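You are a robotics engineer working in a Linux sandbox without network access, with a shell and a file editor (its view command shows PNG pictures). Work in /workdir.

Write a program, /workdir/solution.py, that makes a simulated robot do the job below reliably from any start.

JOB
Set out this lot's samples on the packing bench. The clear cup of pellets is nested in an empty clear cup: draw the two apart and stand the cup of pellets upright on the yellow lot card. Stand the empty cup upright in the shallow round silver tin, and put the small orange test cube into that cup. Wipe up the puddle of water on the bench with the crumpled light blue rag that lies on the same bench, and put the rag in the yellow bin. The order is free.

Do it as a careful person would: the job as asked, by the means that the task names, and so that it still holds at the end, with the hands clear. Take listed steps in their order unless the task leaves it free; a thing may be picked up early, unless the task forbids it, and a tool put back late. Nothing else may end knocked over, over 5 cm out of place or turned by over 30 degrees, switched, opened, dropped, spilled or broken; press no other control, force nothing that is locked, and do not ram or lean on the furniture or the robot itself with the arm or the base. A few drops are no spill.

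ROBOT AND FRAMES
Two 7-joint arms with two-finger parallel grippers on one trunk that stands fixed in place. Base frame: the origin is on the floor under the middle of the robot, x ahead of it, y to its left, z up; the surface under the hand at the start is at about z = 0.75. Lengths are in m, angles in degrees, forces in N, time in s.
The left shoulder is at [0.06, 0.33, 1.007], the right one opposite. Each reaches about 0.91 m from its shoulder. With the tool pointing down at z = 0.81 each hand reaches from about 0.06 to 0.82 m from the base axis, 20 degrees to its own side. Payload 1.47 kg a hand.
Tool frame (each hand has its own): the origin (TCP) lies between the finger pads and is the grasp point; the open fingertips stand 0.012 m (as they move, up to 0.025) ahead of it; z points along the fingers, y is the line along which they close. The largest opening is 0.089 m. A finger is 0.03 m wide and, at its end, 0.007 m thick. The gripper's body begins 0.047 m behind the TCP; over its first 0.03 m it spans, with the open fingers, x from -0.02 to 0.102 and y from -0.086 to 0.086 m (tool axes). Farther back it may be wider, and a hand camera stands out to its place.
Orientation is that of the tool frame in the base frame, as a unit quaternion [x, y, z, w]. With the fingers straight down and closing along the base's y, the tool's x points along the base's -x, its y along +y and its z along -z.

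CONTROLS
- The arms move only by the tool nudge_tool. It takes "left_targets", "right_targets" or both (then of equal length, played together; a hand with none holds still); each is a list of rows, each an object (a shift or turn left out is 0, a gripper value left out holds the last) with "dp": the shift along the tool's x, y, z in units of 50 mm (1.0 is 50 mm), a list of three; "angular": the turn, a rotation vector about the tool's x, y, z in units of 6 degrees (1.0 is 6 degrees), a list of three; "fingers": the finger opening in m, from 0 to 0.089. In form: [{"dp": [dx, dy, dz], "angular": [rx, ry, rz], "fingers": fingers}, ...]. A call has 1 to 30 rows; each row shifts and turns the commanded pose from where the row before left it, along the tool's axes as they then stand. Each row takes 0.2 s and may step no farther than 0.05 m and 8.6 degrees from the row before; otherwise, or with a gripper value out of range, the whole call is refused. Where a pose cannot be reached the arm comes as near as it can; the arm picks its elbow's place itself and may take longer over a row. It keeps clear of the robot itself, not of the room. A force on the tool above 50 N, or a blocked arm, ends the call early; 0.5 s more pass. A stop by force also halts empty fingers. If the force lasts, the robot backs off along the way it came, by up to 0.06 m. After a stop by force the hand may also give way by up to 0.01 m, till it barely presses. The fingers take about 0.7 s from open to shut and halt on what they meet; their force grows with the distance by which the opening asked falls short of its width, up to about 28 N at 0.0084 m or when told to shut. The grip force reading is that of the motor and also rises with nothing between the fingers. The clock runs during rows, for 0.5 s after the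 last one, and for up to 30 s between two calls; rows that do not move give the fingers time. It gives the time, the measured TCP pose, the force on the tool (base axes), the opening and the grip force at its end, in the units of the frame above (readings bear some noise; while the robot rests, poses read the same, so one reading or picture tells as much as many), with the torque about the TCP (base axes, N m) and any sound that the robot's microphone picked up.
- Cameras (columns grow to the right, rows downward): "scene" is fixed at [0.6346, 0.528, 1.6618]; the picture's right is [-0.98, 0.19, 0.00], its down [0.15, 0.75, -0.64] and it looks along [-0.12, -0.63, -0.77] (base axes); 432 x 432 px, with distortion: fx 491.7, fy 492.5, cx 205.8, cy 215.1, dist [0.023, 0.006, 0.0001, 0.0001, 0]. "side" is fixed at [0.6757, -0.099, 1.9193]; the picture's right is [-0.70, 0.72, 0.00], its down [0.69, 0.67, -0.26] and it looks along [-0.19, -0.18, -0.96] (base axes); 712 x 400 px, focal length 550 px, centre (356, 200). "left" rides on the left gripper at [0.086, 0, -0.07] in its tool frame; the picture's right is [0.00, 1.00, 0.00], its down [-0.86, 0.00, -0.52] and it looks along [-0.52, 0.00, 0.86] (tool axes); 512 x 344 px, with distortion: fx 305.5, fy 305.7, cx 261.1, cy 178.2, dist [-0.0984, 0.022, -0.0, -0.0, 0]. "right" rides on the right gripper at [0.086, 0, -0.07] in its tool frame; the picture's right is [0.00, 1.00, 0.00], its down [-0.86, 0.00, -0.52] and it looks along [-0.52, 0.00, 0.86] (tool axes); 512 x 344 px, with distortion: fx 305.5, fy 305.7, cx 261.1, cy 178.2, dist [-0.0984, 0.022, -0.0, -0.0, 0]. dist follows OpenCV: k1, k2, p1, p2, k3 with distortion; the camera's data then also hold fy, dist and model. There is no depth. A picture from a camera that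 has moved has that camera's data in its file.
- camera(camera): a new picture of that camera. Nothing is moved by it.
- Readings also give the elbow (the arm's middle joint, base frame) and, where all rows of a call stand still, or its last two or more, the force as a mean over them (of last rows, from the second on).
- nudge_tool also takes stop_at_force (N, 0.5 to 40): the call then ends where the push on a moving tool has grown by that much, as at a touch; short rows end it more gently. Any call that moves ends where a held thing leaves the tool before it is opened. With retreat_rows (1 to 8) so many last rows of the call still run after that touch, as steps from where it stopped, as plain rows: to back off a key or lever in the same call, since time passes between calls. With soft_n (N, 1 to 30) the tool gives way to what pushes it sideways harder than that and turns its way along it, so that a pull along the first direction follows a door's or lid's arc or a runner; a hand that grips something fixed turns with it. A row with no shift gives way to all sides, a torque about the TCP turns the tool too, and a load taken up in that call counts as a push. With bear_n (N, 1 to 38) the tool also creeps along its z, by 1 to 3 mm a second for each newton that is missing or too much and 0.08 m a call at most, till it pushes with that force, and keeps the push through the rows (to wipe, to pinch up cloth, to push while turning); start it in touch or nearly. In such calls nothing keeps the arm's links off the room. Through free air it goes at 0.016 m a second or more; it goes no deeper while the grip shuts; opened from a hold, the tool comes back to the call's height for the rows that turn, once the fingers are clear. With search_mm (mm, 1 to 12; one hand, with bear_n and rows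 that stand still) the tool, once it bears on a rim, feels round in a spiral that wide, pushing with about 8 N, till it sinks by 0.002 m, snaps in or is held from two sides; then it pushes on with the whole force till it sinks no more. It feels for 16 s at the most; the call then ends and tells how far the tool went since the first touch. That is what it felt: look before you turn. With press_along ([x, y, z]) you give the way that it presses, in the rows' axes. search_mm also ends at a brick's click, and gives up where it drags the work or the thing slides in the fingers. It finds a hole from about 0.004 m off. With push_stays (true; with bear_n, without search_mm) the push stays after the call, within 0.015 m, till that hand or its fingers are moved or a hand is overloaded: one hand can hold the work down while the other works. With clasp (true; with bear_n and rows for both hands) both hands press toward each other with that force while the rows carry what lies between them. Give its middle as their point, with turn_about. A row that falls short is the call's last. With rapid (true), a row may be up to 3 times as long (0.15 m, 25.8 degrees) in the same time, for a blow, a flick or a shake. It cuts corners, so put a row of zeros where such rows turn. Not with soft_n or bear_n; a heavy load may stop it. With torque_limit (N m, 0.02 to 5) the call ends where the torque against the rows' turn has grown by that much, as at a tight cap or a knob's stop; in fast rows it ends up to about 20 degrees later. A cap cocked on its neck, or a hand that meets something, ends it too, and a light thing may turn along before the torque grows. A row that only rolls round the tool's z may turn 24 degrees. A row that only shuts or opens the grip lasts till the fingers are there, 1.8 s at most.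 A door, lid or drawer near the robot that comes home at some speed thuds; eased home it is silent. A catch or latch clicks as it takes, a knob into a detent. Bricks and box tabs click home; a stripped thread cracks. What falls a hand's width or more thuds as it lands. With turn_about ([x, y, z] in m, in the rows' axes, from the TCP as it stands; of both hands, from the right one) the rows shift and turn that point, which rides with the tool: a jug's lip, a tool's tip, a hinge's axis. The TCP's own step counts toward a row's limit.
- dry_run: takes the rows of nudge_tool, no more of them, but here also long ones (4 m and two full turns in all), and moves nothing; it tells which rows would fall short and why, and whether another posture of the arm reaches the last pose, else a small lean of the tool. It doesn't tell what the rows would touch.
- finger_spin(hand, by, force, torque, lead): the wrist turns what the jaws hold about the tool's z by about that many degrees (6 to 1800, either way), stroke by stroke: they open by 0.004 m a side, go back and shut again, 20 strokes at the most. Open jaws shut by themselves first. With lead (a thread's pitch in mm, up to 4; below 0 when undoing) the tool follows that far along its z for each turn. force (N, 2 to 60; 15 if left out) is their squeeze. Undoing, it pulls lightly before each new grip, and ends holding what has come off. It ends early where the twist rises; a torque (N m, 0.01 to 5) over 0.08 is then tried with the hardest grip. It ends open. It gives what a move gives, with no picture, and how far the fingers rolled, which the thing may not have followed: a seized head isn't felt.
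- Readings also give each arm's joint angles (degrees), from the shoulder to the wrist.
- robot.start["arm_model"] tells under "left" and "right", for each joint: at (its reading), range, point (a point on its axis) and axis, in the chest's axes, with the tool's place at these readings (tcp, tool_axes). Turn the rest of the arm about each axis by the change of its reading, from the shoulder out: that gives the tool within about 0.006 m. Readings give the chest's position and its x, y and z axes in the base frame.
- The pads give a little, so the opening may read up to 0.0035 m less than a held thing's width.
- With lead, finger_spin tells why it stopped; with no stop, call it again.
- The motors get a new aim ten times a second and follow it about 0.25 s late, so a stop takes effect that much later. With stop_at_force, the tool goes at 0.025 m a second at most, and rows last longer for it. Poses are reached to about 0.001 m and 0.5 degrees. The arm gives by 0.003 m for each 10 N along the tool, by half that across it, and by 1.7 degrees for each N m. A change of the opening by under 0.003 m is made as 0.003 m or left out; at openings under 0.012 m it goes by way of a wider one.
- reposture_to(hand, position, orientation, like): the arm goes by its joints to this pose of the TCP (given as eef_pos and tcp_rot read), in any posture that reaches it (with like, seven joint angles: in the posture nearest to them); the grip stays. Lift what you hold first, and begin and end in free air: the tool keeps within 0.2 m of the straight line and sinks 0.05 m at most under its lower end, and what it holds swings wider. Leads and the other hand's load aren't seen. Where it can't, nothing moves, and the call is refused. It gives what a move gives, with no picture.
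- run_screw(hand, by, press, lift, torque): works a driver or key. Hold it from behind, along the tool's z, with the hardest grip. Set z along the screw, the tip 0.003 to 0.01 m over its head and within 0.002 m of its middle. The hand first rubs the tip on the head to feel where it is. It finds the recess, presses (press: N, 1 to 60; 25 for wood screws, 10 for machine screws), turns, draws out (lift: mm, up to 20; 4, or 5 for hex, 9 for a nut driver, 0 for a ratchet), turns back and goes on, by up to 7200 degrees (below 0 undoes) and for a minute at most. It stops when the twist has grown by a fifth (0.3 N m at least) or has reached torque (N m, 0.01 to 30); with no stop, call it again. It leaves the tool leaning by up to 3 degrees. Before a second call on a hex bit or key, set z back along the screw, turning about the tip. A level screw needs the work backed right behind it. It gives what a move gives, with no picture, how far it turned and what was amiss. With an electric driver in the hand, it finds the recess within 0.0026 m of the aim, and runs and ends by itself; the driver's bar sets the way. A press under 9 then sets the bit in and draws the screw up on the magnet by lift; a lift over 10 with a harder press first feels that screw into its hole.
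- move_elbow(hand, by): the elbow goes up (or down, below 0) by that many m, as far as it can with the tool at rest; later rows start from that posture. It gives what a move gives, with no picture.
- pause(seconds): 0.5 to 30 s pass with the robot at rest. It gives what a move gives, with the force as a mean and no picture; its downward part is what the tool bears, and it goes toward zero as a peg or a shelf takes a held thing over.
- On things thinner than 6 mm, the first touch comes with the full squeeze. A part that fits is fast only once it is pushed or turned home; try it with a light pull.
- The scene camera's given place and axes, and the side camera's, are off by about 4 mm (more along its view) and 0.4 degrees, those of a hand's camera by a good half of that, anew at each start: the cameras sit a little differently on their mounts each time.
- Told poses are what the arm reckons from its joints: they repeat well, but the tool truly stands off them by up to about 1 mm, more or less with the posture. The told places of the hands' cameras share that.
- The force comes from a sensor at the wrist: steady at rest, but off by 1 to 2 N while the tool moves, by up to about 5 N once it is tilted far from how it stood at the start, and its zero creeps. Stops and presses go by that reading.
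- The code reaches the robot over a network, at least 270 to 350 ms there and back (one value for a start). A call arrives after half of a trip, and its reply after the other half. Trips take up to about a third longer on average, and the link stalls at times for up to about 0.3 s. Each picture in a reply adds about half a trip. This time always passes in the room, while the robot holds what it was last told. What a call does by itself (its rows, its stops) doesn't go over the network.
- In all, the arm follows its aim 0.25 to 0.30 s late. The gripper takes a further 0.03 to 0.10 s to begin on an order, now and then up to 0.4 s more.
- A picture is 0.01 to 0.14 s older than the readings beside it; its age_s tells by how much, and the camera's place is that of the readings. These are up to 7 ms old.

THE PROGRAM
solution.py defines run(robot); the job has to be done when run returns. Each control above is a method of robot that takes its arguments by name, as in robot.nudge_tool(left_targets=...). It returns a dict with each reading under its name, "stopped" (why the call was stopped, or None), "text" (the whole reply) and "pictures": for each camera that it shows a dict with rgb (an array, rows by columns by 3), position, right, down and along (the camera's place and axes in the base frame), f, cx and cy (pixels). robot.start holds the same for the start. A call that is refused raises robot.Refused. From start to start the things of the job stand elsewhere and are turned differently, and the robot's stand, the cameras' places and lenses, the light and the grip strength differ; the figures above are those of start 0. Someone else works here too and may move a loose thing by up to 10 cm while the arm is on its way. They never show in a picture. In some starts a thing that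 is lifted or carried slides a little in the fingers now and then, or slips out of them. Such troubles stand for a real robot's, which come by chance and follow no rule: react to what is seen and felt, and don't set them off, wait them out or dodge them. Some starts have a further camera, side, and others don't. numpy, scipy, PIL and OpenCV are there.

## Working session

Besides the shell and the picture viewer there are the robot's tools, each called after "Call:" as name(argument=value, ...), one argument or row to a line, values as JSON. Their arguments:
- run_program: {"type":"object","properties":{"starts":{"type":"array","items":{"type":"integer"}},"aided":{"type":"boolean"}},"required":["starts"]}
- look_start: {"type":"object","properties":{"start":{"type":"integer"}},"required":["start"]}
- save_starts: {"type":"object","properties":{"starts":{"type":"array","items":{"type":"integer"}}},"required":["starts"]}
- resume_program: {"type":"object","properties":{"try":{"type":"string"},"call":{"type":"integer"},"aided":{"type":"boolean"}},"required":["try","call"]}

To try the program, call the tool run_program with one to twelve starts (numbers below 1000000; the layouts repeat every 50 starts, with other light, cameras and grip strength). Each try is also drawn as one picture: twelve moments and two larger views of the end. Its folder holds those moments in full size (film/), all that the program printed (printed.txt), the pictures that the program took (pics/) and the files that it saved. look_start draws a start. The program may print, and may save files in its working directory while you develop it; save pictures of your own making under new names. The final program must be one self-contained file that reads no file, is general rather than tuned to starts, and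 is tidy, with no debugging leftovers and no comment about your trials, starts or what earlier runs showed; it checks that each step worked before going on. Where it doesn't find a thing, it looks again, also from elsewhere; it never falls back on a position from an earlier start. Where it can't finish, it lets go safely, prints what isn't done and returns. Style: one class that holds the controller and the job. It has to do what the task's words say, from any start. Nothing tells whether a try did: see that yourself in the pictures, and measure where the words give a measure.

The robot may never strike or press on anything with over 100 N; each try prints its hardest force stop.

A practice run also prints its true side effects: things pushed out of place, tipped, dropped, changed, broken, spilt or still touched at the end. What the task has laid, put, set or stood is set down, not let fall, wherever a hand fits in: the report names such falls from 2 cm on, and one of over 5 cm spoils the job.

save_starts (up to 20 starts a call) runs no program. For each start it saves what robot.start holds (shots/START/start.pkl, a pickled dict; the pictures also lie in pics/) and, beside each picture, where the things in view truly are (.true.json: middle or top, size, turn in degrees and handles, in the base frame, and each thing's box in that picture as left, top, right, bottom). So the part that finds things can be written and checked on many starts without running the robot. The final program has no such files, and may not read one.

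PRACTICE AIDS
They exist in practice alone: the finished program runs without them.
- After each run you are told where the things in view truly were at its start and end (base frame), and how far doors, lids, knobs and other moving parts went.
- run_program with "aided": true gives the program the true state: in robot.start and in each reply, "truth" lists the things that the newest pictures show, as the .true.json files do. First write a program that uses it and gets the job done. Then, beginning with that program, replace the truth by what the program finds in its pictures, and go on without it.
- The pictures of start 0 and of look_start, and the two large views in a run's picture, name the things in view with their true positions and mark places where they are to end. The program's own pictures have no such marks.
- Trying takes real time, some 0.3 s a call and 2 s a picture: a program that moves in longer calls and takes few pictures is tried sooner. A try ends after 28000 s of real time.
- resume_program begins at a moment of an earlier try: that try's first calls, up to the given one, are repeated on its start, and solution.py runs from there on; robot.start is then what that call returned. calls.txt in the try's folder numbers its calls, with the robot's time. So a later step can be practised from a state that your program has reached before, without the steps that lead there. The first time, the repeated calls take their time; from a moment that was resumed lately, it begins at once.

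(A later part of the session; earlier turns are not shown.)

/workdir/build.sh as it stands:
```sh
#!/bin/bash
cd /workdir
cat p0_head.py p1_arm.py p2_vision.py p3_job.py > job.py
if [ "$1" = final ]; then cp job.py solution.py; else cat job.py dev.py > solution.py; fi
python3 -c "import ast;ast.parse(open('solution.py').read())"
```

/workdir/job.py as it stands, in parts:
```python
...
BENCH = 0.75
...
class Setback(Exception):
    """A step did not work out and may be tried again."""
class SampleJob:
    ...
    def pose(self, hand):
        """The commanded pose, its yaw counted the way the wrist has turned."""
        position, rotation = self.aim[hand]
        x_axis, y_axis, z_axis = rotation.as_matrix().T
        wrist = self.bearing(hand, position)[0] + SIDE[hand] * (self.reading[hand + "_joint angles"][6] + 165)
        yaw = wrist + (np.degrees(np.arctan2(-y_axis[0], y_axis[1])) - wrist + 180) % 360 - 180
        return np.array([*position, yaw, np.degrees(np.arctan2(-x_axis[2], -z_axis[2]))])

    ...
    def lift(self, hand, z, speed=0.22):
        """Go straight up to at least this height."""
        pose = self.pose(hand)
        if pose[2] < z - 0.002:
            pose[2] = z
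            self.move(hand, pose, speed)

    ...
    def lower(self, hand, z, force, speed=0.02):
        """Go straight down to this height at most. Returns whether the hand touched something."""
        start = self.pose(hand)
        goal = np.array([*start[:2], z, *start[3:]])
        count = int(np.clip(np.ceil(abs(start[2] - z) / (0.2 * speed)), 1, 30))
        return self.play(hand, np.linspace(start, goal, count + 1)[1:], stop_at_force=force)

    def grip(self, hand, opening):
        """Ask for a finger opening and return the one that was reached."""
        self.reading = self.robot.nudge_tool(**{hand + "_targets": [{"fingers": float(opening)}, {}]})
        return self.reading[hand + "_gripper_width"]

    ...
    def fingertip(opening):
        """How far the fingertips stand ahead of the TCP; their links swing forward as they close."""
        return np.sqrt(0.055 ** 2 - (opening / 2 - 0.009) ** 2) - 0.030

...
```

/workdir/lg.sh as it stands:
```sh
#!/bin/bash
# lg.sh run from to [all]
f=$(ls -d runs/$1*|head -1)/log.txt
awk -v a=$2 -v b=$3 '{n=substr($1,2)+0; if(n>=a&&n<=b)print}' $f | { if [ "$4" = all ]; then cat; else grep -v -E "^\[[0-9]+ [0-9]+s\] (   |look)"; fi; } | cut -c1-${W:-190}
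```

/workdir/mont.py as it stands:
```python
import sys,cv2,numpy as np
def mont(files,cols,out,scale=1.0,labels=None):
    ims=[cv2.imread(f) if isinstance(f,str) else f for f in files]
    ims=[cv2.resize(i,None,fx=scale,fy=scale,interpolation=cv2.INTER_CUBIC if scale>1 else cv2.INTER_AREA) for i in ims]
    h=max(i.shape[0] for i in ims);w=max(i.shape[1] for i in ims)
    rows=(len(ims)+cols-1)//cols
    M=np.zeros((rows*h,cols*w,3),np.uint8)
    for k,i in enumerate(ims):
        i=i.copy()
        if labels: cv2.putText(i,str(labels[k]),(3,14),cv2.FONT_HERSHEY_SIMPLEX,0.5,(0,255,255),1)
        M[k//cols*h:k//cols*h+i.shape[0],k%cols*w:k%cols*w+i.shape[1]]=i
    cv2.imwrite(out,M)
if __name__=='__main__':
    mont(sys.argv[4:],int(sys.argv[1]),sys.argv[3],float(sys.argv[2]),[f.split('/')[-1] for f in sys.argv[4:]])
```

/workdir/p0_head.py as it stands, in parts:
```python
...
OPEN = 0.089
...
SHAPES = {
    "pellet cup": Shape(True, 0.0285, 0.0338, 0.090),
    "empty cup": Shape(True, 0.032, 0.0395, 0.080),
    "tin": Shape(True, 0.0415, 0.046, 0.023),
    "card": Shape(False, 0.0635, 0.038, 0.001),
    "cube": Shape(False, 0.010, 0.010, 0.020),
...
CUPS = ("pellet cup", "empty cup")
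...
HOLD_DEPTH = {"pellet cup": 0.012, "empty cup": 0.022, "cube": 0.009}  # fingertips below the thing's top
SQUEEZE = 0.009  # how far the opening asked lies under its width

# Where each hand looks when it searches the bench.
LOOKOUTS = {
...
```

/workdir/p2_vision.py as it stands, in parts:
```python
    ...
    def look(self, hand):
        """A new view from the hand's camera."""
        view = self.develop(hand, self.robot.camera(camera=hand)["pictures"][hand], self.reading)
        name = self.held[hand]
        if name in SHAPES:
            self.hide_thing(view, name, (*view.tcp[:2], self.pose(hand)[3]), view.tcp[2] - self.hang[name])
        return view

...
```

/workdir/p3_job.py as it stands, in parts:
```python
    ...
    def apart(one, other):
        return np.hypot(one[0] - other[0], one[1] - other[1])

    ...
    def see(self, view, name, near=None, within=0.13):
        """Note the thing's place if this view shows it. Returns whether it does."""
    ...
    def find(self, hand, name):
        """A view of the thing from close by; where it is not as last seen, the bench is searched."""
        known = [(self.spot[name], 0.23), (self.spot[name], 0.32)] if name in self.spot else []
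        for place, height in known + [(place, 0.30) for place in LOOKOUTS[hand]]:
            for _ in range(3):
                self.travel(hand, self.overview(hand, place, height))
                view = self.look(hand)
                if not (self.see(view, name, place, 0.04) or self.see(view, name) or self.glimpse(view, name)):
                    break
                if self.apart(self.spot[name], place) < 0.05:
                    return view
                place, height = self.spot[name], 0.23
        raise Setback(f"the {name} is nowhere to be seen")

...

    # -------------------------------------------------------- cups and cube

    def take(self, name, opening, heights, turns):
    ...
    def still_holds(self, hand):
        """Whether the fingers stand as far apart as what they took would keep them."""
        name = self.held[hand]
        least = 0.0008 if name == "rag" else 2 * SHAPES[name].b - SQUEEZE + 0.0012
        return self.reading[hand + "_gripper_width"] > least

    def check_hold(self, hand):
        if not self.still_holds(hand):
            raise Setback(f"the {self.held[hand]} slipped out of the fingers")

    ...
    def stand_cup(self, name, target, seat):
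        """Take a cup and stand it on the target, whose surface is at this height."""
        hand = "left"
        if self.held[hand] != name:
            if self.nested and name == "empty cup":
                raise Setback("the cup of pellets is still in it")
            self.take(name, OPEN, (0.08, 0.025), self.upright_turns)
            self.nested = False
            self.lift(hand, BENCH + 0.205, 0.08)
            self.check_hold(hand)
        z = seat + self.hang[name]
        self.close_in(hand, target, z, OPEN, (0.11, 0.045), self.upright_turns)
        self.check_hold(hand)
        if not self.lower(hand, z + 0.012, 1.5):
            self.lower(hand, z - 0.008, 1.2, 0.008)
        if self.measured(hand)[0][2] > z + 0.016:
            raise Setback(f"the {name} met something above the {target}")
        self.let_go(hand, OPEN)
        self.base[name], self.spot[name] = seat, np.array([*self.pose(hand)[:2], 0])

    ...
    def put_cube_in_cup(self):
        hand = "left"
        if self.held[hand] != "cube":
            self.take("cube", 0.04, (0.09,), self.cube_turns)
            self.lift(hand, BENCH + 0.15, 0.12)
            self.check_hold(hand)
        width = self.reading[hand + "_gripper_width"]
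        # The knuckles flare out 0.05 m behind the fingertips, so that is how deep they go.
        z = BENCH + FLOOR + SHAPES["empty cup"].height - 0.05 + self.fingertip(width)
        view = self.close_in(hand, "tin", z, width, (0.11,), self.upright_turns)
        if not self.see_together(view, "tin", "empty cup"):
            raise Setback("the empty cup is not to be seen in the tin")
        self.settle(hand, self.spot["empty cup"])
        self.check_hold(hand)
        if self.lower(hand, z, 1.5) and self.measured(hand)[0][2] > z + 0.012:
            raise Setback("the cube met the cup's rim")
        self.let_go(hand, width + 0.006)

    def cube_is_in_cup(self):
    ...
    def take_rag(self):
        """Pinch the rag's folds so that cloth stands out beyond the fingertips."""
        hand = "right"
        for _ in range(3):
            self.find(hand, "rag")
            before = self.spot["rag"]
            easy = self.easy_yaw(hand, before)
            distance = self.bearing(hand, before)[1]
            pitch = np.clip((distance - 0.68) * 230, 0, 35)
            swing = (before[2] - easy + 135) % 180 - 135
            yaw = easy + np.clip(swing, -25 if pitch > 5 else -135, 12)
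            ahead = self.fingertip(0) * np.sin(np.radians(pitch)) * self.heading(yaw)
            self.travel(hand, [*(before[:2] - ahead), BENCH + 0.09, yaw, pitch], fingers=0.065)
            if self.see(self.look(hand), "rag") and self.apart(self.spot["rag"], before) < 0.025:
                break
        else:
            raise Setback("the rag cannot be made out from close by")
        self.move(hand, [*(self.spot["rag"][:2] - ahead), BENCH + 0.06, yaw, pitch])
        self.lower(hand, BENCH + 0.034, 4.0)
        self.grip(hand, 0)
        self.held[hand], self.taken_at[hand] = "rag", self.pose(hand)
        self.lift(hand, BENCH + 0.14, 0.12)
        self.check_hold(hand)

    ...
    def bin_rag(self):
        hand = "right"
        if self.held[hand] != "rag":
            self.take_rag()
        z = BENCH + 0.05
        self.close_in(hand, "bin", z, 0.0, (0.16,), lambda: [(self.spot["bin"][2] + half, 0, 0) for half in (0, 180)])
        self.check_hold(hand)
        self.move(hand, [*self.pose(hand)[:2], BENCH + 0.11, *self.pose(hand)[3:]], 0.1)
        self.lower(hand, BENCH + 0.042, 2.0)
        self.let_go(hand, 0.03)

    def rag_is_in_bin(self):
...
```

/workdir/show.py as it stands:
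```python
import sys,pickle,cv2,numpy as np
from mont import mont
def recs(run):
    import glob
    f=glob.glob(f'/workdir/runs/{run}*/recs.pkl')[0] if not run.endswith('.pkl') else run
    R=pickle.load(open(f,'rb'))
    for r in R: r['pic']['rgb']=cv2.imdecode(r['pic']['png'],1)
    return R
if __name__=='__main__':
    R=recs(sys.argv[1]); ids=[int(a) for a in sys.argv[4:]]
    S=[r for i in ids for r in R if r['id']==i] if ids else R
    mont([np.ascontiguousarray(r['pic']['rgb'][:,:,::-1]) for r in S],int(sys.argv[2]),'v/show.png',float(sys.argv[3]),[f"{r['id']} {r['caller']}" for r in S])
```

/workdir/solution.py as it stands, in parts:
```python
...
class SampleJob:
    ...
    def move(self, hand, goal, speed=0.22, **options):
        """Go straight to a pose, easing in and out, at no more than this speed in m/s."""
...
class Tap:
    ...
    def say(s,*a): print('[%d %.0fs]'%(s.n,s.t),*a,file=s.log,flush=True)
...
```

```bash
cd /workdir && cat > sl.py <<'E'
import sys,glob,re,numpy as np
for d in sorted(sum([glob.glob(f'/workdir/runs/{a}_*') for a in sys.argv[1:]],[])):
    L=open(d+'/log.txt').read().splitlines(); out=[]; prev=None; hold=None
    for l in L:
        m=re.match(r'\[(\d+) \d+s\]    (left|right) (\d+) (\{.*?\})? ?\[(.*?)\] F \[(.*?)\] w (\S+) g (\S+)',l)
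        if not m or m[2]!='left': continue
        z=float(m[5].split(',')[2]); w=float(m[7]); g=float(m[8])
        if g>3 and hold is None: hold=[z,w,w,w,g]
        elif g>3: hold[2]=min(hold[2],w); hold[3]=max(hold[3],w)
        elif hold: out.append('dz%5.1f w%.1f(%+.1f %+.1f) g%.0f'%((prev-hold[0])*1000,hold[1]*1000,(hold[2]-hold[1])*1000,(hold[3]-hold[1])*1000,hold[4])); hold=None
        prev=z
    print(d.split('/')[-1],' | '.join(out))
E
python3 sl.py 015 016 017
```

```text
015_start11 dz -3.3 w65.5(+0.0 +0.0) g17 | dz  3.8 w76.4(+0.0 +0.0) g17
015_start12 dz -2.8 w65.2(+0.0 +0.0) g20 | dz  4.9 w76.3(+0.0 +0.0) g16 | dz 23.8 w20.5(-0.3 +0.0) g17
015_start13 dz -3.2 w65.2(+0.0 +0.0) g22 | dz  4.6 w76.9(-1.3 +0.0) g17 | dz 22.9 w20.0(+0.0 +0.0) g22
015_start14 dz -2.9 w65.5(+0.0 +0.0) g16 | dz -0.8 w76.6(-1.4 +0.0) g16 | dz 23.6 w25.9(+0.0 +0.0) g28
015_start15 dz -3.5 w65.5(+0.0 +0.0) g21 | dz  4.4 w76.7(-0.2 +0.0) g17 | dz 23.1 w20.0(+0.0 +0.0) g22
015_start16 dz -3.3 w65.3(+0.0 +0.0) g24 | dz  3.8 w76.4(+0.0 +0.0) g17 | dz 23.1 w19.9(+0.0 +0.0) g20
015_start17 dz -3.2 w65.5(-0.3 +0.0) g16 | dz  4.1 w76.4(-0.4 +0.0) g17 | dz 23.1 w19.9(+0.0 +0.0) g23
015_start35 dz -3.1 w65.1(+0.0 +0.0) g23 | dz  4.2 w76.8(-0.3 +0.0) g16 | dz 24.3 w20.1(+0.0 +0.0) g20
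016_start11 dz -3.4 w65.5(+0.0 +0.0) g17 | dz  4.1 w76.4(+0.0 +0.0) g17 | dz 23.2 w20.0(+0.0 +0.0) g23
016_start15 dz -3.4 w65.3(+0.0 +0.0) g26 | dz  4.1 w76.7(+0.0 +0.0) g18 | dz 24.1 w20.0(+0.0 +0.0) g23
016_start18 dz -3.4 w65.3(+0.0 +0.0) g17 | dz  4.1 w76.4(+0.0 +0.0) g16 | dz 24.1 w20.0(+0.0 +0.0) g25
016_start19 dz -3.6 w65.2(+0.0 +0.0) g25 | dz  3.1 w76.0(+0.0 +0.0) g26 | dz 24.2 w20.0(+0.0 +0.0) g23
016_start20 dz -3.2 w65.6(+0.0 +0.0) g17 | dz  4.1 w76.8(+0.0 +0.0) g16 | dz 23.5 w20.0(+0.0 +0.0) g25
016_start44 dz -3.1 w65.5(-0.4 +0.0) g17 | dz  2.2 w76.8(-1.6 +0.0) g16 | dz 23.6 w20.0(+0.0 +0.0) g24
016_start49 dz -2.8 w65.7(-0.6 +0.0) g22 | dz  4.0 w76.8(+0.0 +0.0) g16 | dz 24.3 w20.1(+0.0 +0.0) g23
016_start52 dz -3.3 w65.6(-0.4 +0.0) g22 | dz  4.5 w76.8(+0.0 +0.0) g17 | dz 24.5 w20.0(+0.0 +0.0) g23
017_start21 dz -3.4 w65.2(+0.0 +0.0) g15 | dz  4.5 w76.4(+0.0 +0.0) g15 | dz 23.6 w20.0(+0.0 +0.0) g21
017_start22 dz -3.5 w65.2(-0.4 +0.0) g26 | dz  4.0 w76.0(-0.4 +0.0) g21 | dz 23.5 w20.0(+0.0 +0.0) g22
017_start23 dz -3.2 w65.5(+0.0 +0.0) g16 | dz  4.1 w76.8(-0.5 +0.0) g17 | dz 24.4 w20.0(+0.0 +0.0) g24
017_start24 dz -3.1 w65.3(+0.0 +0.0) g21 | dz  4.3 w76.6(+0.0 +0.0) g17 | dz 23.1 w20.5(-0.4 +0.0) g22
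017_start25 dz -5.8 w64.4(-0.3 +0.0) g25 | dz  4.3 w76.0(-0.4 +0.0) g17 | dz 23.5 w20.2(+0.0 +0.0) g22
017_start26 dz -3.1 w64.8(-0.4 +0.0) g26 | dz  3.8 w75.6(+0.0 +0.4) g25 | dz 24.0 w20.0(+0.0 +0.0) g24
017_start27 dz -2.9 w65.7(-0.7 +0.0) g17 | dz  1.6 w76.4(-1.2 +0.0) g15 | dz 23.3 w20.1(+0.0 +0.0) g24
017_start28 dz -3.4 w65.1(-0.2 +0.0) g21 | dz  3.8 w75.9(+0.0 +0.0) g19 | dz 23.7 w20.0(+0.0 +0.0) g22
017_start29 dz -3.0 w65.3(-0.5 +0.0) g21 | dz  4.1 w76.0(+0.0 +0.0) g16 | dz 22.3 w19.9(+0.0 +0.0) g22
017_start30 dz -3.1 w65.1(+0.0 +0.0) g24 | dz  4.2 w76.4(+0.0 +0.0) g17 | dz 23.4 w20.3(-0.4 +0.0) g22
```

```bash
cd /workdir && python3 - <<'E'
s=open('p3_job.py').read()
s=s.replace('''        view = self.look(hand)
        if self.see(view, name, self.spot[name]) and self.apart(self.spot[name], view.tcp) > 0.008:
            raise Setback(f"the {name} is no longer between the fingers")
''','''        self.check_place(hand, name, 0.008)
''')
s=s.replace('''    # -------------------------------------------------------- cups and cube
''','''    def check_place(self, hand, name, within):
        """Take a last look before gripping or letting go, in case the thing has been moved."""
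        view = self.look(hand)
        if self.see(view, name, self.spot[name]) and self.apart(self.spot[name], view.tcp) > within:
            raise Setback(f"the {name} is no longer under the hand")

    # -------------------------------------------------------- cups and cube
''')
s=s.replace('''            raise Setback(f"the {name} met something above the {target}")
''','''            raise Setback(f"the {name} met something above the {target}")
        self.check_place(hand, target, 0.02)
''')
s=s.replace('''            raise Setback("the cube met the cup's rim")
''','''            raise Setback("the cube met the cup's rim")
        self.check_place(hand, "tin", 0.02)
''')
s=s.replace('''        self.lower(hand, BENCH + 0.042, 2.0)
''','''        self.lower(hand, BENCH + 0.042, 2.0)
        self.check_place(hand, "bin", 0.025)
''')
s=s.replace('''        self.lower(hand, BENCH + 0.034, 4.0)
        self.grip(hand, 0)
        self.held[hand], self.taken_at[hand] = "rag", self.pose(hand)
        self.lift(hand, BENCH + 0.14, 0.12)
''','''        self.held[hand] = "rag"
        for gap in (0.010, 0.002):  # under the shut fingertips; a rag that lies flat needs the lower pinch
            self.lower(hand, BENCH + gap + self.fingertip(0), 4.0)
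            self.grip(hand, 0)
            if self.still_holds(hand):
                break
            self.grip(hand, 0.065)
        self.taken_at[hand] = self.pose(hand)
        self.lift(hand, BENCH + 0.14, 0.12)
''')
open('p3_job.py','w').write(s)
E
sed -n '/def take_rag/,/def puddle_circle/p' p3_job.py; grep -h "right 2  .* g 2[0-9]" runs/01[67]_*/log.txt | awk '{for(i=1;i<=NF;i++) if($i=="w") print $(i+1)}' | sort | uniq -c | tr '\n' ' '
```

```text
    def take_rag(self):
        """Pinch the rag's folds so that cloth stands out beyond the fingertips."""
        hand = "right"
        for _ in range(3):
            self.find(hand, "rag")
            before = self.spot["rag"]
            easy = self.easy_yaw(hand, before)
            distance = self.bearing(hand, before)[1]
            pitch = np.clip((distance - 0.68) * 230, 0, 35)
            swing = (before[2] - easy + 135) % 180 - 135
            yaw = easy + np.clip(swing, -25 if pitch > 5 else -135, 12)
            ahead = self.fingertip(0) * np.sin(np.radians(pitch)) * self.heading(yaw)
            self.travel(hand, [*(before[:2] - ahead), BENCH + 0.09, yaw, pitch], fingers=0.065)
            if self.see(self.look(hand), "rag") and self.apart(self.spot["rag"], before) < 0.025:
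                break
        else:
            raise Setback("the rag cannot be made out from close by")
        self.move(hand, [*(self.spot["rag"][:2] - ahead), BENCH + 0.06, yaw, pitch])
        self.held[hand] = "rag"
        for gap in (0.010, 0.002):  # under the shut fingertips; a rag that lies flat needs the lower pinch
            self.lower(hand, BENCH + gap + self.fingertip(0), 4.0)
            self.grip(hand, 0)
            if self.still_holds(hand):
                break
            self.grip(hand, 0.065)
        self.taken_at[hand] = self.pose(hand)
        self.lift(hand, BENCH + 0.14, 0.12)
        self.check_hold(hand)

    def puddle_circle(self):
      1 0.0027       1 0.0028       1 0.003       1 0.0031      13 0.0032       3 0.0033 
```

```bash
cd /workdir && python3 - <<'E'
s=open('p3_job.py').read()
a=s.index('        self.held[hand] = "rag"\n        for gap'); b=s.index("        self.lift(hand, BENCH + 0.14, 0.12)\n        self.check_hold(hand)\n\n    def puddle_circle")
s=s[:a]+'''        for gap in (0.010, 0.002):  # under the shut fingertips; a rag that lies flat needs the lower pinch
            self.lower(hand, BENCH + gap + self.fingertip(0), 4.0)
            if self.grip(hand, 0) > CLOTH:
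                break
            self.grip(hand, 0.065)
        else:
            raise Setback("the fingers did not catch the rag")
        self.held[hand], self.taken_at[hand] = "rag", self.pose(hand)
'''+s[b:]
s=s.replace('least = 0.0008 if name == "rag"','least = CLOTH if name == "rag"')
open('p3_job.py','w').write(s)
s=open('p0_head.py').read()
s=s.replace("SQUEEZE = 0.009  # how far the opening asked lies under its width\n","SQUEEZE = 0.009  # how far the opening asked lies under its width\nCLOTH = 0.0008  # the least opening of shut fingers with cloth between them\n")
open('p0_head.py','w').write(s)
E
cat > inject.py <<'E'


# ======================= fault injection (development only) =======================
class Faulty(Dev):
    done=set()
    def drop(s,hand,tag):
        s.done.add(tag); name=s.held[hand]; s.tap.say('INJECT',tag); print('INJECT',tag,s.tap.n)
        s.grip(hand,OPEN if name in CUPS else 0.04); s.grip(hand,0 if name=='rag' else 2*SHAPES[name].b-SQUEEZE)
        raise Setback('injected slip')
    def lift(s,hand,z,speed=0.22):
        name=s.held[hand]
        if name in CUPS and name not in s.done:
            super().lift(hand,s.pose(hand)[2]+0.015,0.05); s.drop(hand,name)
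        super().lift(hand,z,speed)
    def close_in(s,hand,name,*a):
        h=s.held[hand]
        if h=='cube' and 'cube' not in s.done: s.move(hand,s.pose(hand)+(0.01,-0.01,0,0,0)); s.drop(hand,'cube')
        if h=='rag' and 'rag3' not in s.done:
            p=s.pose(hand); p[:2]=(s.puddle.mean(0)*0.65+s.spot['bin'][:2]*0.35); s.move(hand,p); s.drop(hand,'rag3')
        return super().close_in(hand,name,*a)
    def wipe(s):
        if 'rag1' not in s.done: s.drop('right','rag1')
        return super().wipe()
    n=0
    def play(s,hand,poses,fingers=None,**o):
        r=super().play(hand,poses,fingers,**o)
        if 'bear_n' in o:
            s.n+=1
            if s.n==4: s.drop(hand,'rag2')
        return r
def run(robot):
    d=Faulty(robot)
    try: d.run()
    finally: pickle.dump(d.recs,open('recs.pkl','wb'))
E
./build.sh && cat inject.py >> solution.py
```

```text
(no output)
```

Call:
run_program(
  starts=[31,32,33,34],
  aided=true,
)

```text
start 31: the program ran to its end; ended at 485 s after 255 calls; force stops 0; side effects: none; picture: runs/018_start31/film.png
truly, at the start (base frame, m): sample cup middle [0.35, -0.13, 0.799], turned -90.0 degrees; lot card middle [0.343, 0.016, 0.75], turned -25.0 degrees; weighing cup middle [0.35, -0.13, 0.79], turned -90.0 degrees; empty sample tin middle [0.334, 0.274, 0.761], turned 74.0 degrees; orange test cube middle [0.202, 0.019, 0.76], turned -24.0 degrees; bench rag middle [0.698, -0.529, 0.759], its own corners [[0.661, -0.478, 0.751], [0.642, -0.554, 0.751], [0.743, -0.566, 0.751], [0.754, -0.526, 0.752]], 33% lying open; parts bin middle [0.278, -0.299, 0.787], turned -159.0 degrees; desiccant carton middle [0.4, -0.705, 0.842], turned -93.0 degrees; mailer box middle [0.725,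 -0.751, 1.113], turned -90.0 degrees; desiccant sachet middle [0.5, -0.25, 0.753]; mailer box middle [0.725, -0.747, 1.179], turned -90.0 degrees; mailer box middle [0.725, -0.762, 1.047], turned -90.0 degrees; bagged spool middle [0.56, -0.01, 0.781], turned -70.0 degrees; mailer box middle [0.725, -0.768, 0.981], turned -90.0 degrees; desiccant sachet middle [0.59, -0.25, 0.753]
truly, at the end (base frame, m): sample cup middle [0.344, 0.015, 0.796], turned -77.0 degrees; lot card middle [0.343, 0.016, 0.75], turned -25.0 degrees; weighing cup middle [0.334, 0.274, 0.794], turned -48.0 degrees; empty sample tin middle [0.334, 0.274, 0.761], turned 74.0 degrees; orange test cube middle [0.334, 0.275, 0.768], turned 0.0 degrees; bench rag middle [0.271, -0.3, 0.767], its own corners [[0.266, -0.243, 0.756], [0.256, -0.259, 0.754], [0.288, -0.34, 0.757], [0.298, -0.339, 0.763]], 27% lying open; parts bin middle [0.279, -0.299, 0.787], turned -159.0 degrees; code scanner scan button middle [0.5, 0.49, 0.829], slid to -0.0 (shut 0.0, open 0.005); desiccant carton middle [0.4, -0.705, 0.842], turned -93.0 degrees; mailer box middle [0.575, 0.28, 0.783], turned -90.0 degrees; mailer box lid middle [0.723, 0.28, 0.918], turned to 115.0 degrees (shut 0.0, open 150.0); desiccant sachet middle [0.5, -0.25, 0.753]; code scanner power switch middle [0.492, 0.68, 0.828], turned to 50.0 degrees (shut 0.0, open 50.0); mailer box tuck flap middle [0.785, 0.28, 1.037], turned to -0.0 degrees (shut 90.0, open 0.0)
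truly, parts that move: code scanner scan button slides from 0 (shut) to 5 (open) mm: -0 at the start, -0 to -0 on the way, -0 at the end; mailer box lid turns from 0 (shut) to 150 (open) degrees: 115 at the start, 110 to 115 on the way, 115 at the end; mailer box tuck flap turns from 90 (shut) to 0 (open) degrees: -0 at the start, -0 to -0 on the way, -0 at the end; code scanner power switch turns from 0 (shut) to 50 (open) degrees: 50 at the start, 50 to 50 on the way, 50 at the end; check weigher tare button slides from 0 (shut) to 5 (open) mm: -0 at the start, -0 to -0 on the way, -0 at the end; mailer box lid turns from 0 (shut) to 150 (open) degrees: 110 at the start, 110 to 110 on the way, 110 at the end; mailer box lid turns from 0 (shut) to 150 (open) degrees: 110.3 at the start, 110.3 to 110.3 on the way, 110.3 at the end
INJECT pellet cup 35
[37 78s] SETBACK injected slip
INJECT empty cup 79
[81 140s] SETBACK injected slip
INJECT cube 110
[112 188s] SETBACK injected slip
INJECT rag1 152
[154 258s] SETBACK injected slip
INJECT rag2 174
[176 305s] SETBACK injected slip
INJECT rag3 215
[217 413s] SETBACK injected slip
Done: stand the cup of pellets on the card.
Done: stand the empty cup in the tin.
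Done: put the cube into the empty cup.
Done: wipe up the puddle.
Done: put the rag in the bin.

start 32: the program ran to its end; ended at 842 s after 404 calls; force stops 0; side effects: none; picture: runs/018_start32/film.png
truly, at the start (base frame, m): sample cup middle [0.4, -0.08, 0.799], turned -90.0 degrees; lot card middle [0.42, 0.1, 0.75], turned -90.0 degrees; weighing cup middle [0.4, -0.08, 0.79], turned -90.0 degrees; empty sample tin middle [0.432, 0.292, 0.761], turned 45.0 degrees; orange test cube middle [0.268, 0.093, 0.76], turned -58.0 degrees; bench rag middle [0.748, -0.479, 0.759], its own corners [[0.711, -0.428, 0.751], [0.692, -0.504, 0.751], [0.793, -0.516, 0.751], [0.804, -0.476, 0.752]], 33% lying open; parts bin middle [0.383, -0.226, 0.787], turned 102.0 degrees; bagged spool middle [0.61, 0.04, 0.781], turned -70.0 degrees; desiccant sachet middle [0.55, -0.13, 0.753]; desiccant sachet middle [0.55, -0.2, 0.753]; desiccant sachet middle [0.64, -0.13, 0.753]
truly, at the end (base frame, m): sample cup middle [0.42, 0.1, 0.796], turned -62.0 degrees; lot card middle [0.42, 0.1, 0.75], turned -90.0 degrees; weighing cup middle [0.433, 0.294, 0.794], turned -47.0 degrees; empty sample tin middle [0.432, 0.292, 0.761], turned 45.0 degrees; orange test cube middle [0.187, 0.049, 0.056], turned 142.0 degrees; bench rag middle [0.381, -0.224, 0.763], its own corners [[0.367, -0.256, 0.754], [0.409, -0.249, 0.754], [0.426, -0.219, 0.754], [0.368, -0.202, 0.765]], 31% lying open; parts bin middle [0.383, -0.226, 0.787], turned 102.0 degrees; desiccant carton middle [0.45, -0.655, 0.842], turned -93.0 degrees; code scanner scan button middle [0.55, 0.54, 0.829], slid to -0.0 (shut 0.0, open 0.005); mailer box middle [0.625, 0.33,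 0.783], turned -90.0 degrees
truly, parts that move: code scanner scan button slides from 0 (shut) to 5 (open) mm: -0 at the start, -0 to -0 on the way, -0 at the end; mailer box lid turns from 0 (shut) to 150 (open) degrees: 115 at the start, 110 to 115 on the way, 115 at the end; mailer box tuck flap turns from 90 (shut) to 0 (open) degrees: -0 at the start, -0 to -0 on the way, -0 at the end; code scanner power switch turns from 0 (shut) to 50 (open) degrees: 50 at the start, 50 to 50 on the way, 50 at the end; mailer box lid turns from 0 (shut) to 150 (open) degrees: 110 at the start, 110 to 110 on the way, 110 at the end; mailer box lid turns from 0 (shut) to 150 (open) degrees: 110.3 at the start, 110.3 to 110.3 on the way, 110.3 at the end
INJECT pellet cup 22
[24 50s] SETBACK injected slip
INJECT empty cup 66
[68 115s] SETBACK injected slip
INJECT cube 97
[99 166s] SETBACK injected slip
[118 209s] SETBACK the cube is nowhere to be seen
[135 249s] SETBACK the cube is nowhere to be seen
[152 290s] SETBACK the cube is nowhere to be seen
[169 330s] SETBACK the cube is nowhere to be seen
INJECT rag1 183
[185 361s] SETBACK injected slip
INJECT rag2 205
[207 414s] SETBACK injected slip
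INJECT rag3 244
[246 517s] SETBACK injected slip
[273 568s] SETBACK it does not look done
[335 681s] SETBACK the cube is nowhere to be seen
[352 720s] SETBACK the cube is nowhere to be seen
[369 758s] SETBACK the cube is nowhere to be seen
[386 797s] SETBACK the cube is nowhere to be seen
[403 836s] SETBACK the cube is nowhere to be seen
Done: stand the cup of pellets on the card.
Done: stand the empty cup in the tin.
Not done: put the cube into the empty cup (the cube is nowhere to be seen).
Done: wipe up the puddle.
Done: put the rag in the bin.

start 33: the program ran to its end; ended at 574 s after 307 calls; force stops 0; side effects: bench rag is still touched; picture: runs/018_start33/film.png
truly, at the start (base frame, m): sample cup middle [0.4, -0.08, 0.799], turned -90.0 degrees; lot card middle [0.392, 0.18, 0.75], turned 22.0 degrees; weighing cup middle [0.4, -0.08, 0.79], turned -90.0 degrees; empty sample tin middle [0.432, 0.387, 0.761], turned 39.0 degrees; orange test cube middle [0.276, 0.1, 0.76], turned -154.0 degrees; bench rag middle [0.748, -0.479, 0.759], its own corners [[0.711, -0.428, 0.751], [0.692, -0.504, 0.751], [0.793, -0.516, 0.751], [0.804, -0.476, 0.752]], 33% lying open; parts bin middle [0.362, -0.234, 0.787], turned -84.0 degrees; desiccant sachet middle [0.55, -0.2, 0.753]; desiccant sachet middle [0.55, -0.13, 0.753]; desiccant sachet middle [0.64, -0.2, 0.753]
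truly, at the end (base frame, m): sample cup middle [0.392, 0.18, 0.796], turned -61.0 degrees; lot card middle [0.392, 0.18, 0.75], turned 22.0 degrees; weighing cup middle [0.431, 0.387, 0.794], turned -31.0 degrees; empty sample tin middle [0.432, 0.387, 0.761], turned 39.0 degrees; orange test cube middle [0.43, 0.387, 0.768], turned -165.0 degrees; bench rag middle [0.385, -0.444, 1.082], its own corners [[0.384, -0.45, 1.025], [0.411, -0.461, 1.05], [0.394, -0.419, 1.052], [0.372, -0.423, 1.059]], 23% lying open; parts bin middle [0.362, -0.233, 0.787], turned -84.0 degrees; desiccant carton middle [0.45, -0.655, 0.842], turned -93.0 degrees; code scanner scan button middle [0.55, 0.54, 0.829], slid to -0.0 (shut 0.0, open 0.005); mailer box middle [0.625, 0.33, 0.783], turned -90.0 degrees
truly, parts that move: mailer box lid turns from 0 (shut) to 150 (open) degrees: 115 at the start, 110 to 115 on the way, 115 at the end; mailer box tuck flap turns from 90 (shut) to 0 (open) degrees: -0 at the start, -0 to -0 on the way, -0 at the end; code scanner scan button slides from 0 (shut) to 5 (open) mm: -0 at the start, -0 to -0 on the way, -0 at the end; code scanner power switch turns from 0 (shut) to 50 (open) degrees: 50 at the start, 50 to 50 on the way, 50 at the end; mailer box lid turns from 0 (shut) to 150 (open) degrees: 110 at the start, 110 to 110 on the way, 110 at the end; mailer box lid turns from 0 (shut) to 150 (open) degrees: 110.3 at the start, 110.3 to 110.3 on the way, 110.3 at the end
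INJECT pellet cup 22
[24 50s] SETBACK injected slip
INJECT empty cup 67
[69 118s] SETBACK injected slip
INJECT cube 97
[99 168s] SETBACK injected slip
[111 190s] SETBACK the cube is no longer under the hand
INJECT rag1 150
[152 266s] SETBACK injected slip
INJECT rag2 172
[174 316s] SETBACK injected slip
INJECT rag3 211
[213 418s] SETBACK injected slip
[240 468s] SETBACK it does not look done
[261 500s] SETBACK the rag is nowhere to be seen
[280 530s] SETBACK the rag is nowhere to be seen
[299 560s] SETBACK the rag is nowhere to be seen
Done: stand the cup of pellets on the card.
Done: stand the empty cup in the tin.
Done: put the cube into the empty cup.
Done: wipe up the puddle.
Not done: put the rag in the bin (the rag is nowhere to be seen).

start 34: the program ran to its end; ended at 460 s after 254 calls; force stops 0; side effects: none; picture: runs/018_start34/film.png
truly, at the start (base frame, m): sample cup middle [0.4, -0.08, 0.799], turned -90.0 degrees; lot card middle [0.371, 0.071, 0.75], turned 47.0 degrees; weighing cup middle [0.4, -0.08, 0.79], turned -90.0 degrees; empty sample tin middle [0.397, 0.397, 0.761], turned 87.0 degrees; orange test cube middle [0.284, 0.194, 0.76], turned -170.0 degrees; bench rag middle [0.748, -0.479, 0.759], its own corners [[0.711, -0.428, 0.751], [0.692, -0.504, 0.751], [0.793, -0.516, 0.751], [0.804, -0.476, 0.752]], 33% lying open; parts bin middle [0.384, -0.199, 0.787], turned -80.0 degrees; desiccant sachet middle [0.55, -0.2, 0.753]; desiccant sachet middle [0.55, -0.13, 0.753]; desiccant sachet middle [0.64, -0.2, 0.753]; bagged spool middle [0.61, 0.04, 0.781], turned -70.0 degrees; desiccant sachet middle [0.64, -0.13, 0.753]
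truly, at the end (base frame, m): sample cup middle [0.371, 0.072, 0.796], turned -81.0 degrees; lot card middle [0.371, 0.071, 0.75], turned 47.0 degrees; weighing cup middle [0.399, 0.395, 0.794], turned -11.0 degrees; empty sample tin middle [0.397, 0.397, 0.761], turned 87.0 degrees; orange test cube middle [0.4, 0.395, 0.768], turned -150.0 degrees; bench rag middle [0.384, -0.208, 0.763], its own corners [[0.337, -0.2, 0.754], [0.347, -0.233, 0.754], [0.423, -0.249, 0.754], [0.428, -0.188, 0.754]], 46% lying open; parts bin middle [0.385, -0.207, 0.787], turned -81.0 degrees; desiccant carton middle [0.45, -0.655, 0.842], turned -93.0 degrees; code scanner scan button middle [0.55, 0.54, 0.829], slid to -0.0 (shut 0.0, open 0.005); mailer box middle [0.625, 0.33, 0.783], turned -90.0 degrees
truly, parts that move: code scanner scan button slides from 0 (shut) to 5 (open) mm: -0 at the start, -0 to -0 on the way, -0 at the end; mailer box lid turns from 0 (shut) to 150 (open) degrees: 115 at the start, 110 to 115 on the way, 115 at the end; mailer box tuck flap turns from 90 (shut) to 0 (open) degrees: -0 at the start, -0 to -0 on the way, -0 at the end; mailer box lid turns from 0 (shut) to 150 (open) degrees: 110 at the start, 110 to 110 on the way, 110 at the end; mailer box lid turns from 0 (shut) to 150 (open) degrees: 110.3 at the start, 110.3 to 110.3 on the way, 110.3 at the end
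INJECT pellet cup 22
[24 48s] SETBACK injected slip
INJECT empty cup 65
[67 110s] SETBACK injected slip
[70 115s] SETBACK stopped in row 4 (left hand): the held thing left the tool; the commanded pose is now the measured one
INJECT cube 109
[111 176s] SETBACK injected slip
INJECT rag1 151
[153 243s] SETBACK injected slip
INJECT rag2 176
[178 295s] SETBACK injected slip
INJECT rag3 217
[219 402s] SETBACK injected slip
Done: stand the cup of pellets on the card.
Done: stand the empty cup in the tin.
Done: put the cube into the empty cup.
Done: wipe up the puddle.
Done: put the rag in the bin.
```

```bash
cd /workdir && ./lg.sh 018_start33 222 246 all | cut -c1-150; ./lg.sh 018_start34 64 76 all | cut -c1-170; python3 - <<'E'
from show import *
import sys
ims=[];labs=[]
for run,lo,hi in (('018_start33',213,246),('018_start32',255,290)):
    R=[r for r in recs(run) if lo<=r['id']<=hi][-6 if '33' in run else 0:][:6]
    ims+=[np.ascontiguousarray(r['pic']['rgb'][:,:,::-1]) for r in R]; labs+=[f"{run[-2:]} {r['id']} {r['caller']}" for r in R]
mont(ims,4,'v/show.png',0.75,labs)
E
```

```text
[222 432s] look right take_rag
[222 432s] see rag in 222 [ 0.533  -0.3447 92.685 ] err [0.  0.3] [0 0] cpu 0.1
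[223 434s]    right 2  [0.5331, -0.3442, 0.8101] F [-0.2, 0.1, 0.0] w 0.0648 g 0.1 q7 -54.3 ez 1.24  
[224 436s]    right 7 {'stop_at_force': 4.0} [0.5339, -0.3442, 0.7845] F [0.0, 0.0, 0.0] w 0.0648 g 0.1 q7 -51.9 ez 1.23  
[225 440s]    right 2  [0.534, -0.3442, 0.785] F [-0.3, 0.0, 2.4] w 0.0036 g 27.9 q7 -51.9 ez 1.23  
[226 442s]    right 7  [0.5338, -0.3442, 0.8902] F [0.0, 0.0, -0.2] w 0.0036 g 27.9 q7 -60.6 ez 1.27  
[227 443s]    right 3  [0.5324, -0.3449, 0.9546] F [0.0, 0.0, -0.1] w 0.0036 g 27.8 q7 -64.6 ez 1.28  
[228 449s]    right 22  [0.3571, -0.1236, 0.9798] F [0.1, -0.1, -0.4] w 0.0032 g 27.6 q7 -123.5 ez 1.24  
[229 449s] look right find
[229 449s] see bin in 229 [ 0.362  -0.2328  5.6   ] err [0.  1.2] yaw -0 [0.95 1.  ] cpu 0.3
[230 449s] turn bin [6. 0.]
[231 452s]    right 4  [0.3614, -0.2335, 0.9596] F [-0.2, 0.3, -0.1] w 0.0032 g 28.1 q7 -127.4 ez 1.19  
[232 452s] look right close_in
[232 452s] see bin in 232 [ 0.3628 -0.234   5.6   ] err [ 0.8 -0. ] yaw -0 [0.96 1.  ] cpu 0.7
[233 454s]    right 1  [0.3637, -0.234, 0.9596] F [0.3, -0.1, -0.3] w 0.0032 g 28.4 q7 -127.6 ez 1.19  
[234 457s]    right 8  [0.3628, -0.2338, 0.8598] F [-0.1, 0.0, -0.1] w 0.0032 g 28.0 q7 -124.7 ez 1.19  
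[235 461s]    right 17 {'stop_at_force': 2.0} [0.3636, -0.2331, 0.7924] F [0.1, 0.3, 1.2] w 0.0032 g 27.5 q7 -120.5 ez 1.19  
[236 461s] look right check_place
[236 461s] see bin in 236 [ 0.363  -0.2328  5.    ] err [1.  1.2] yaw -1 [0.6  0.62] cpu 0.5
[237 464s]    right 2  [0.3635, -0.2332, 0.7928] F [0.3, 0.2, 1.0] w 0.0304 g 0.3 q7 -120.5 ez 1.19  
[238 466s]    right 8  [0.3638, -0.2336, 0.9102] F [0.1, 0.0, -0.3] w 0.0304 g 0.1 q7 -126.6 ez 1.19  
[239 468s]    right 4  [0.3625, -0.2331, 0.9796] F [-0.2, 0.0, -0.1] w 0.0304 g 0.0 q7 -131.0 ez 1.21  
[240 468s] look right find
[240 468s] see bin in 240 [ 0.3622 -0.2325  5.6   ] err [0.2 0.5] yaw -0 [0.96 1.  ] cpu 0.3
[240 468s] rag in bin False
[240 468s] SETBACK it does not look done
[242 473s]    right 8  [0.5335, -0.3447, 0.9793] F [0.3, 0.4, -0.3] w 0.0304 g 0.1 q7 -136.2 ez 1.20  
[243 473s] look right find
[243 473s] see rag in 243 NO  [0 0] cpu 0.1
[243 473s] see rag in 243 NO  [0 0] cpu 0.1
[244 476s]    right 4  [0.5337, -0.344, 1.0702] F [0.2, 0.1, -0.3] w 0.0304 g 0.1 q7 -137.7 ez 1.21  
[245 476s] look right find
[245 476s] see rag in 245 [  0.6274  -0.3705 153.38  ] err [ 99.4 -26.5] [0 0] cpu 0.1
[246 478s]    right 4  [0.563, -0.3471, 0.9798] F [0.4, 0.0, 0.1] w 0.0304 g 0.0 q7 -133.1 ez 1.21  
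[64 105s]    left 2  [0.3993, -0.0808, 0.8249] F [0.2, 0.9, 3.3] w 0.0759 g 16.1 q7 -174.2 ez 1.26  
[65 107s]    left 3  [0.3997, -0.0796, 0.8388] F [0.4, 0.1, -0.7] w 0.0759 g 15.8 q7 -174.2 ez 1.26  
[65 107s] INJECT empty cup
[66 108s]    left 2  [0.3998, -0.0799, 0.8389] F [0.3, 0.2, -0.3] w 0.0889 g 0.0 q7 -174.2 ez 1.26  
[67 110s]    left 2  [0.4, -0.0804, 0.8399] F [-0.2, 0.6, 2.7] w 0.0759 g 16.4 q7 -174.1 ez 1.26  
[67 110s] SETBACK injected slip
[69 114s]    left 5  [0.4005, -0.0801, 0.9541] F [0.4, 0.2, -0.4] w 0.0759 g 16.0 q7 -174.4 ez 1.28  
[70 115s]    left 18  [0.4002, -0.0399, 0.9556] F [0.5, -0.4, 0.5] w 0.0693 g 0.1 q7 -172.0 ez 1.29 stopped in row 4 (left hand): the held thing left the tool; the comman
[70 115s] SETBACK stopped in row 4 (left hand): the held thing left the tool; the commanded pose is now the measured one
[72 118s]    left 2  [0.3998, -0.0401, 0.9556] F [0.5, 0.0, 0.1] w 0.0889 g 0.2 q7 -172.0 ez 1.29  
[73 120s]    left 3  [0.3737, -0.0608, 0.9808] F [1.0, 0.6, 0.3] w 0.0889 g 0.0 q7 -166.0 ez 1.28  
[74 120s] look left find
[74 120s] see empty cup in 74 [ 0.3985 -0.074   0.    ] err [0.5 0. ] [0.97 1.  ] cpu 0.0
[75 120s] turn empty cup [-45.   0.]
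[76 122s]    left 4  [0.3981, -0.0733, 0.904] F [-0.2, 0.5, -0.1] w 0.0889 g 0.1 q7 -174.5 ez 1.28  
```

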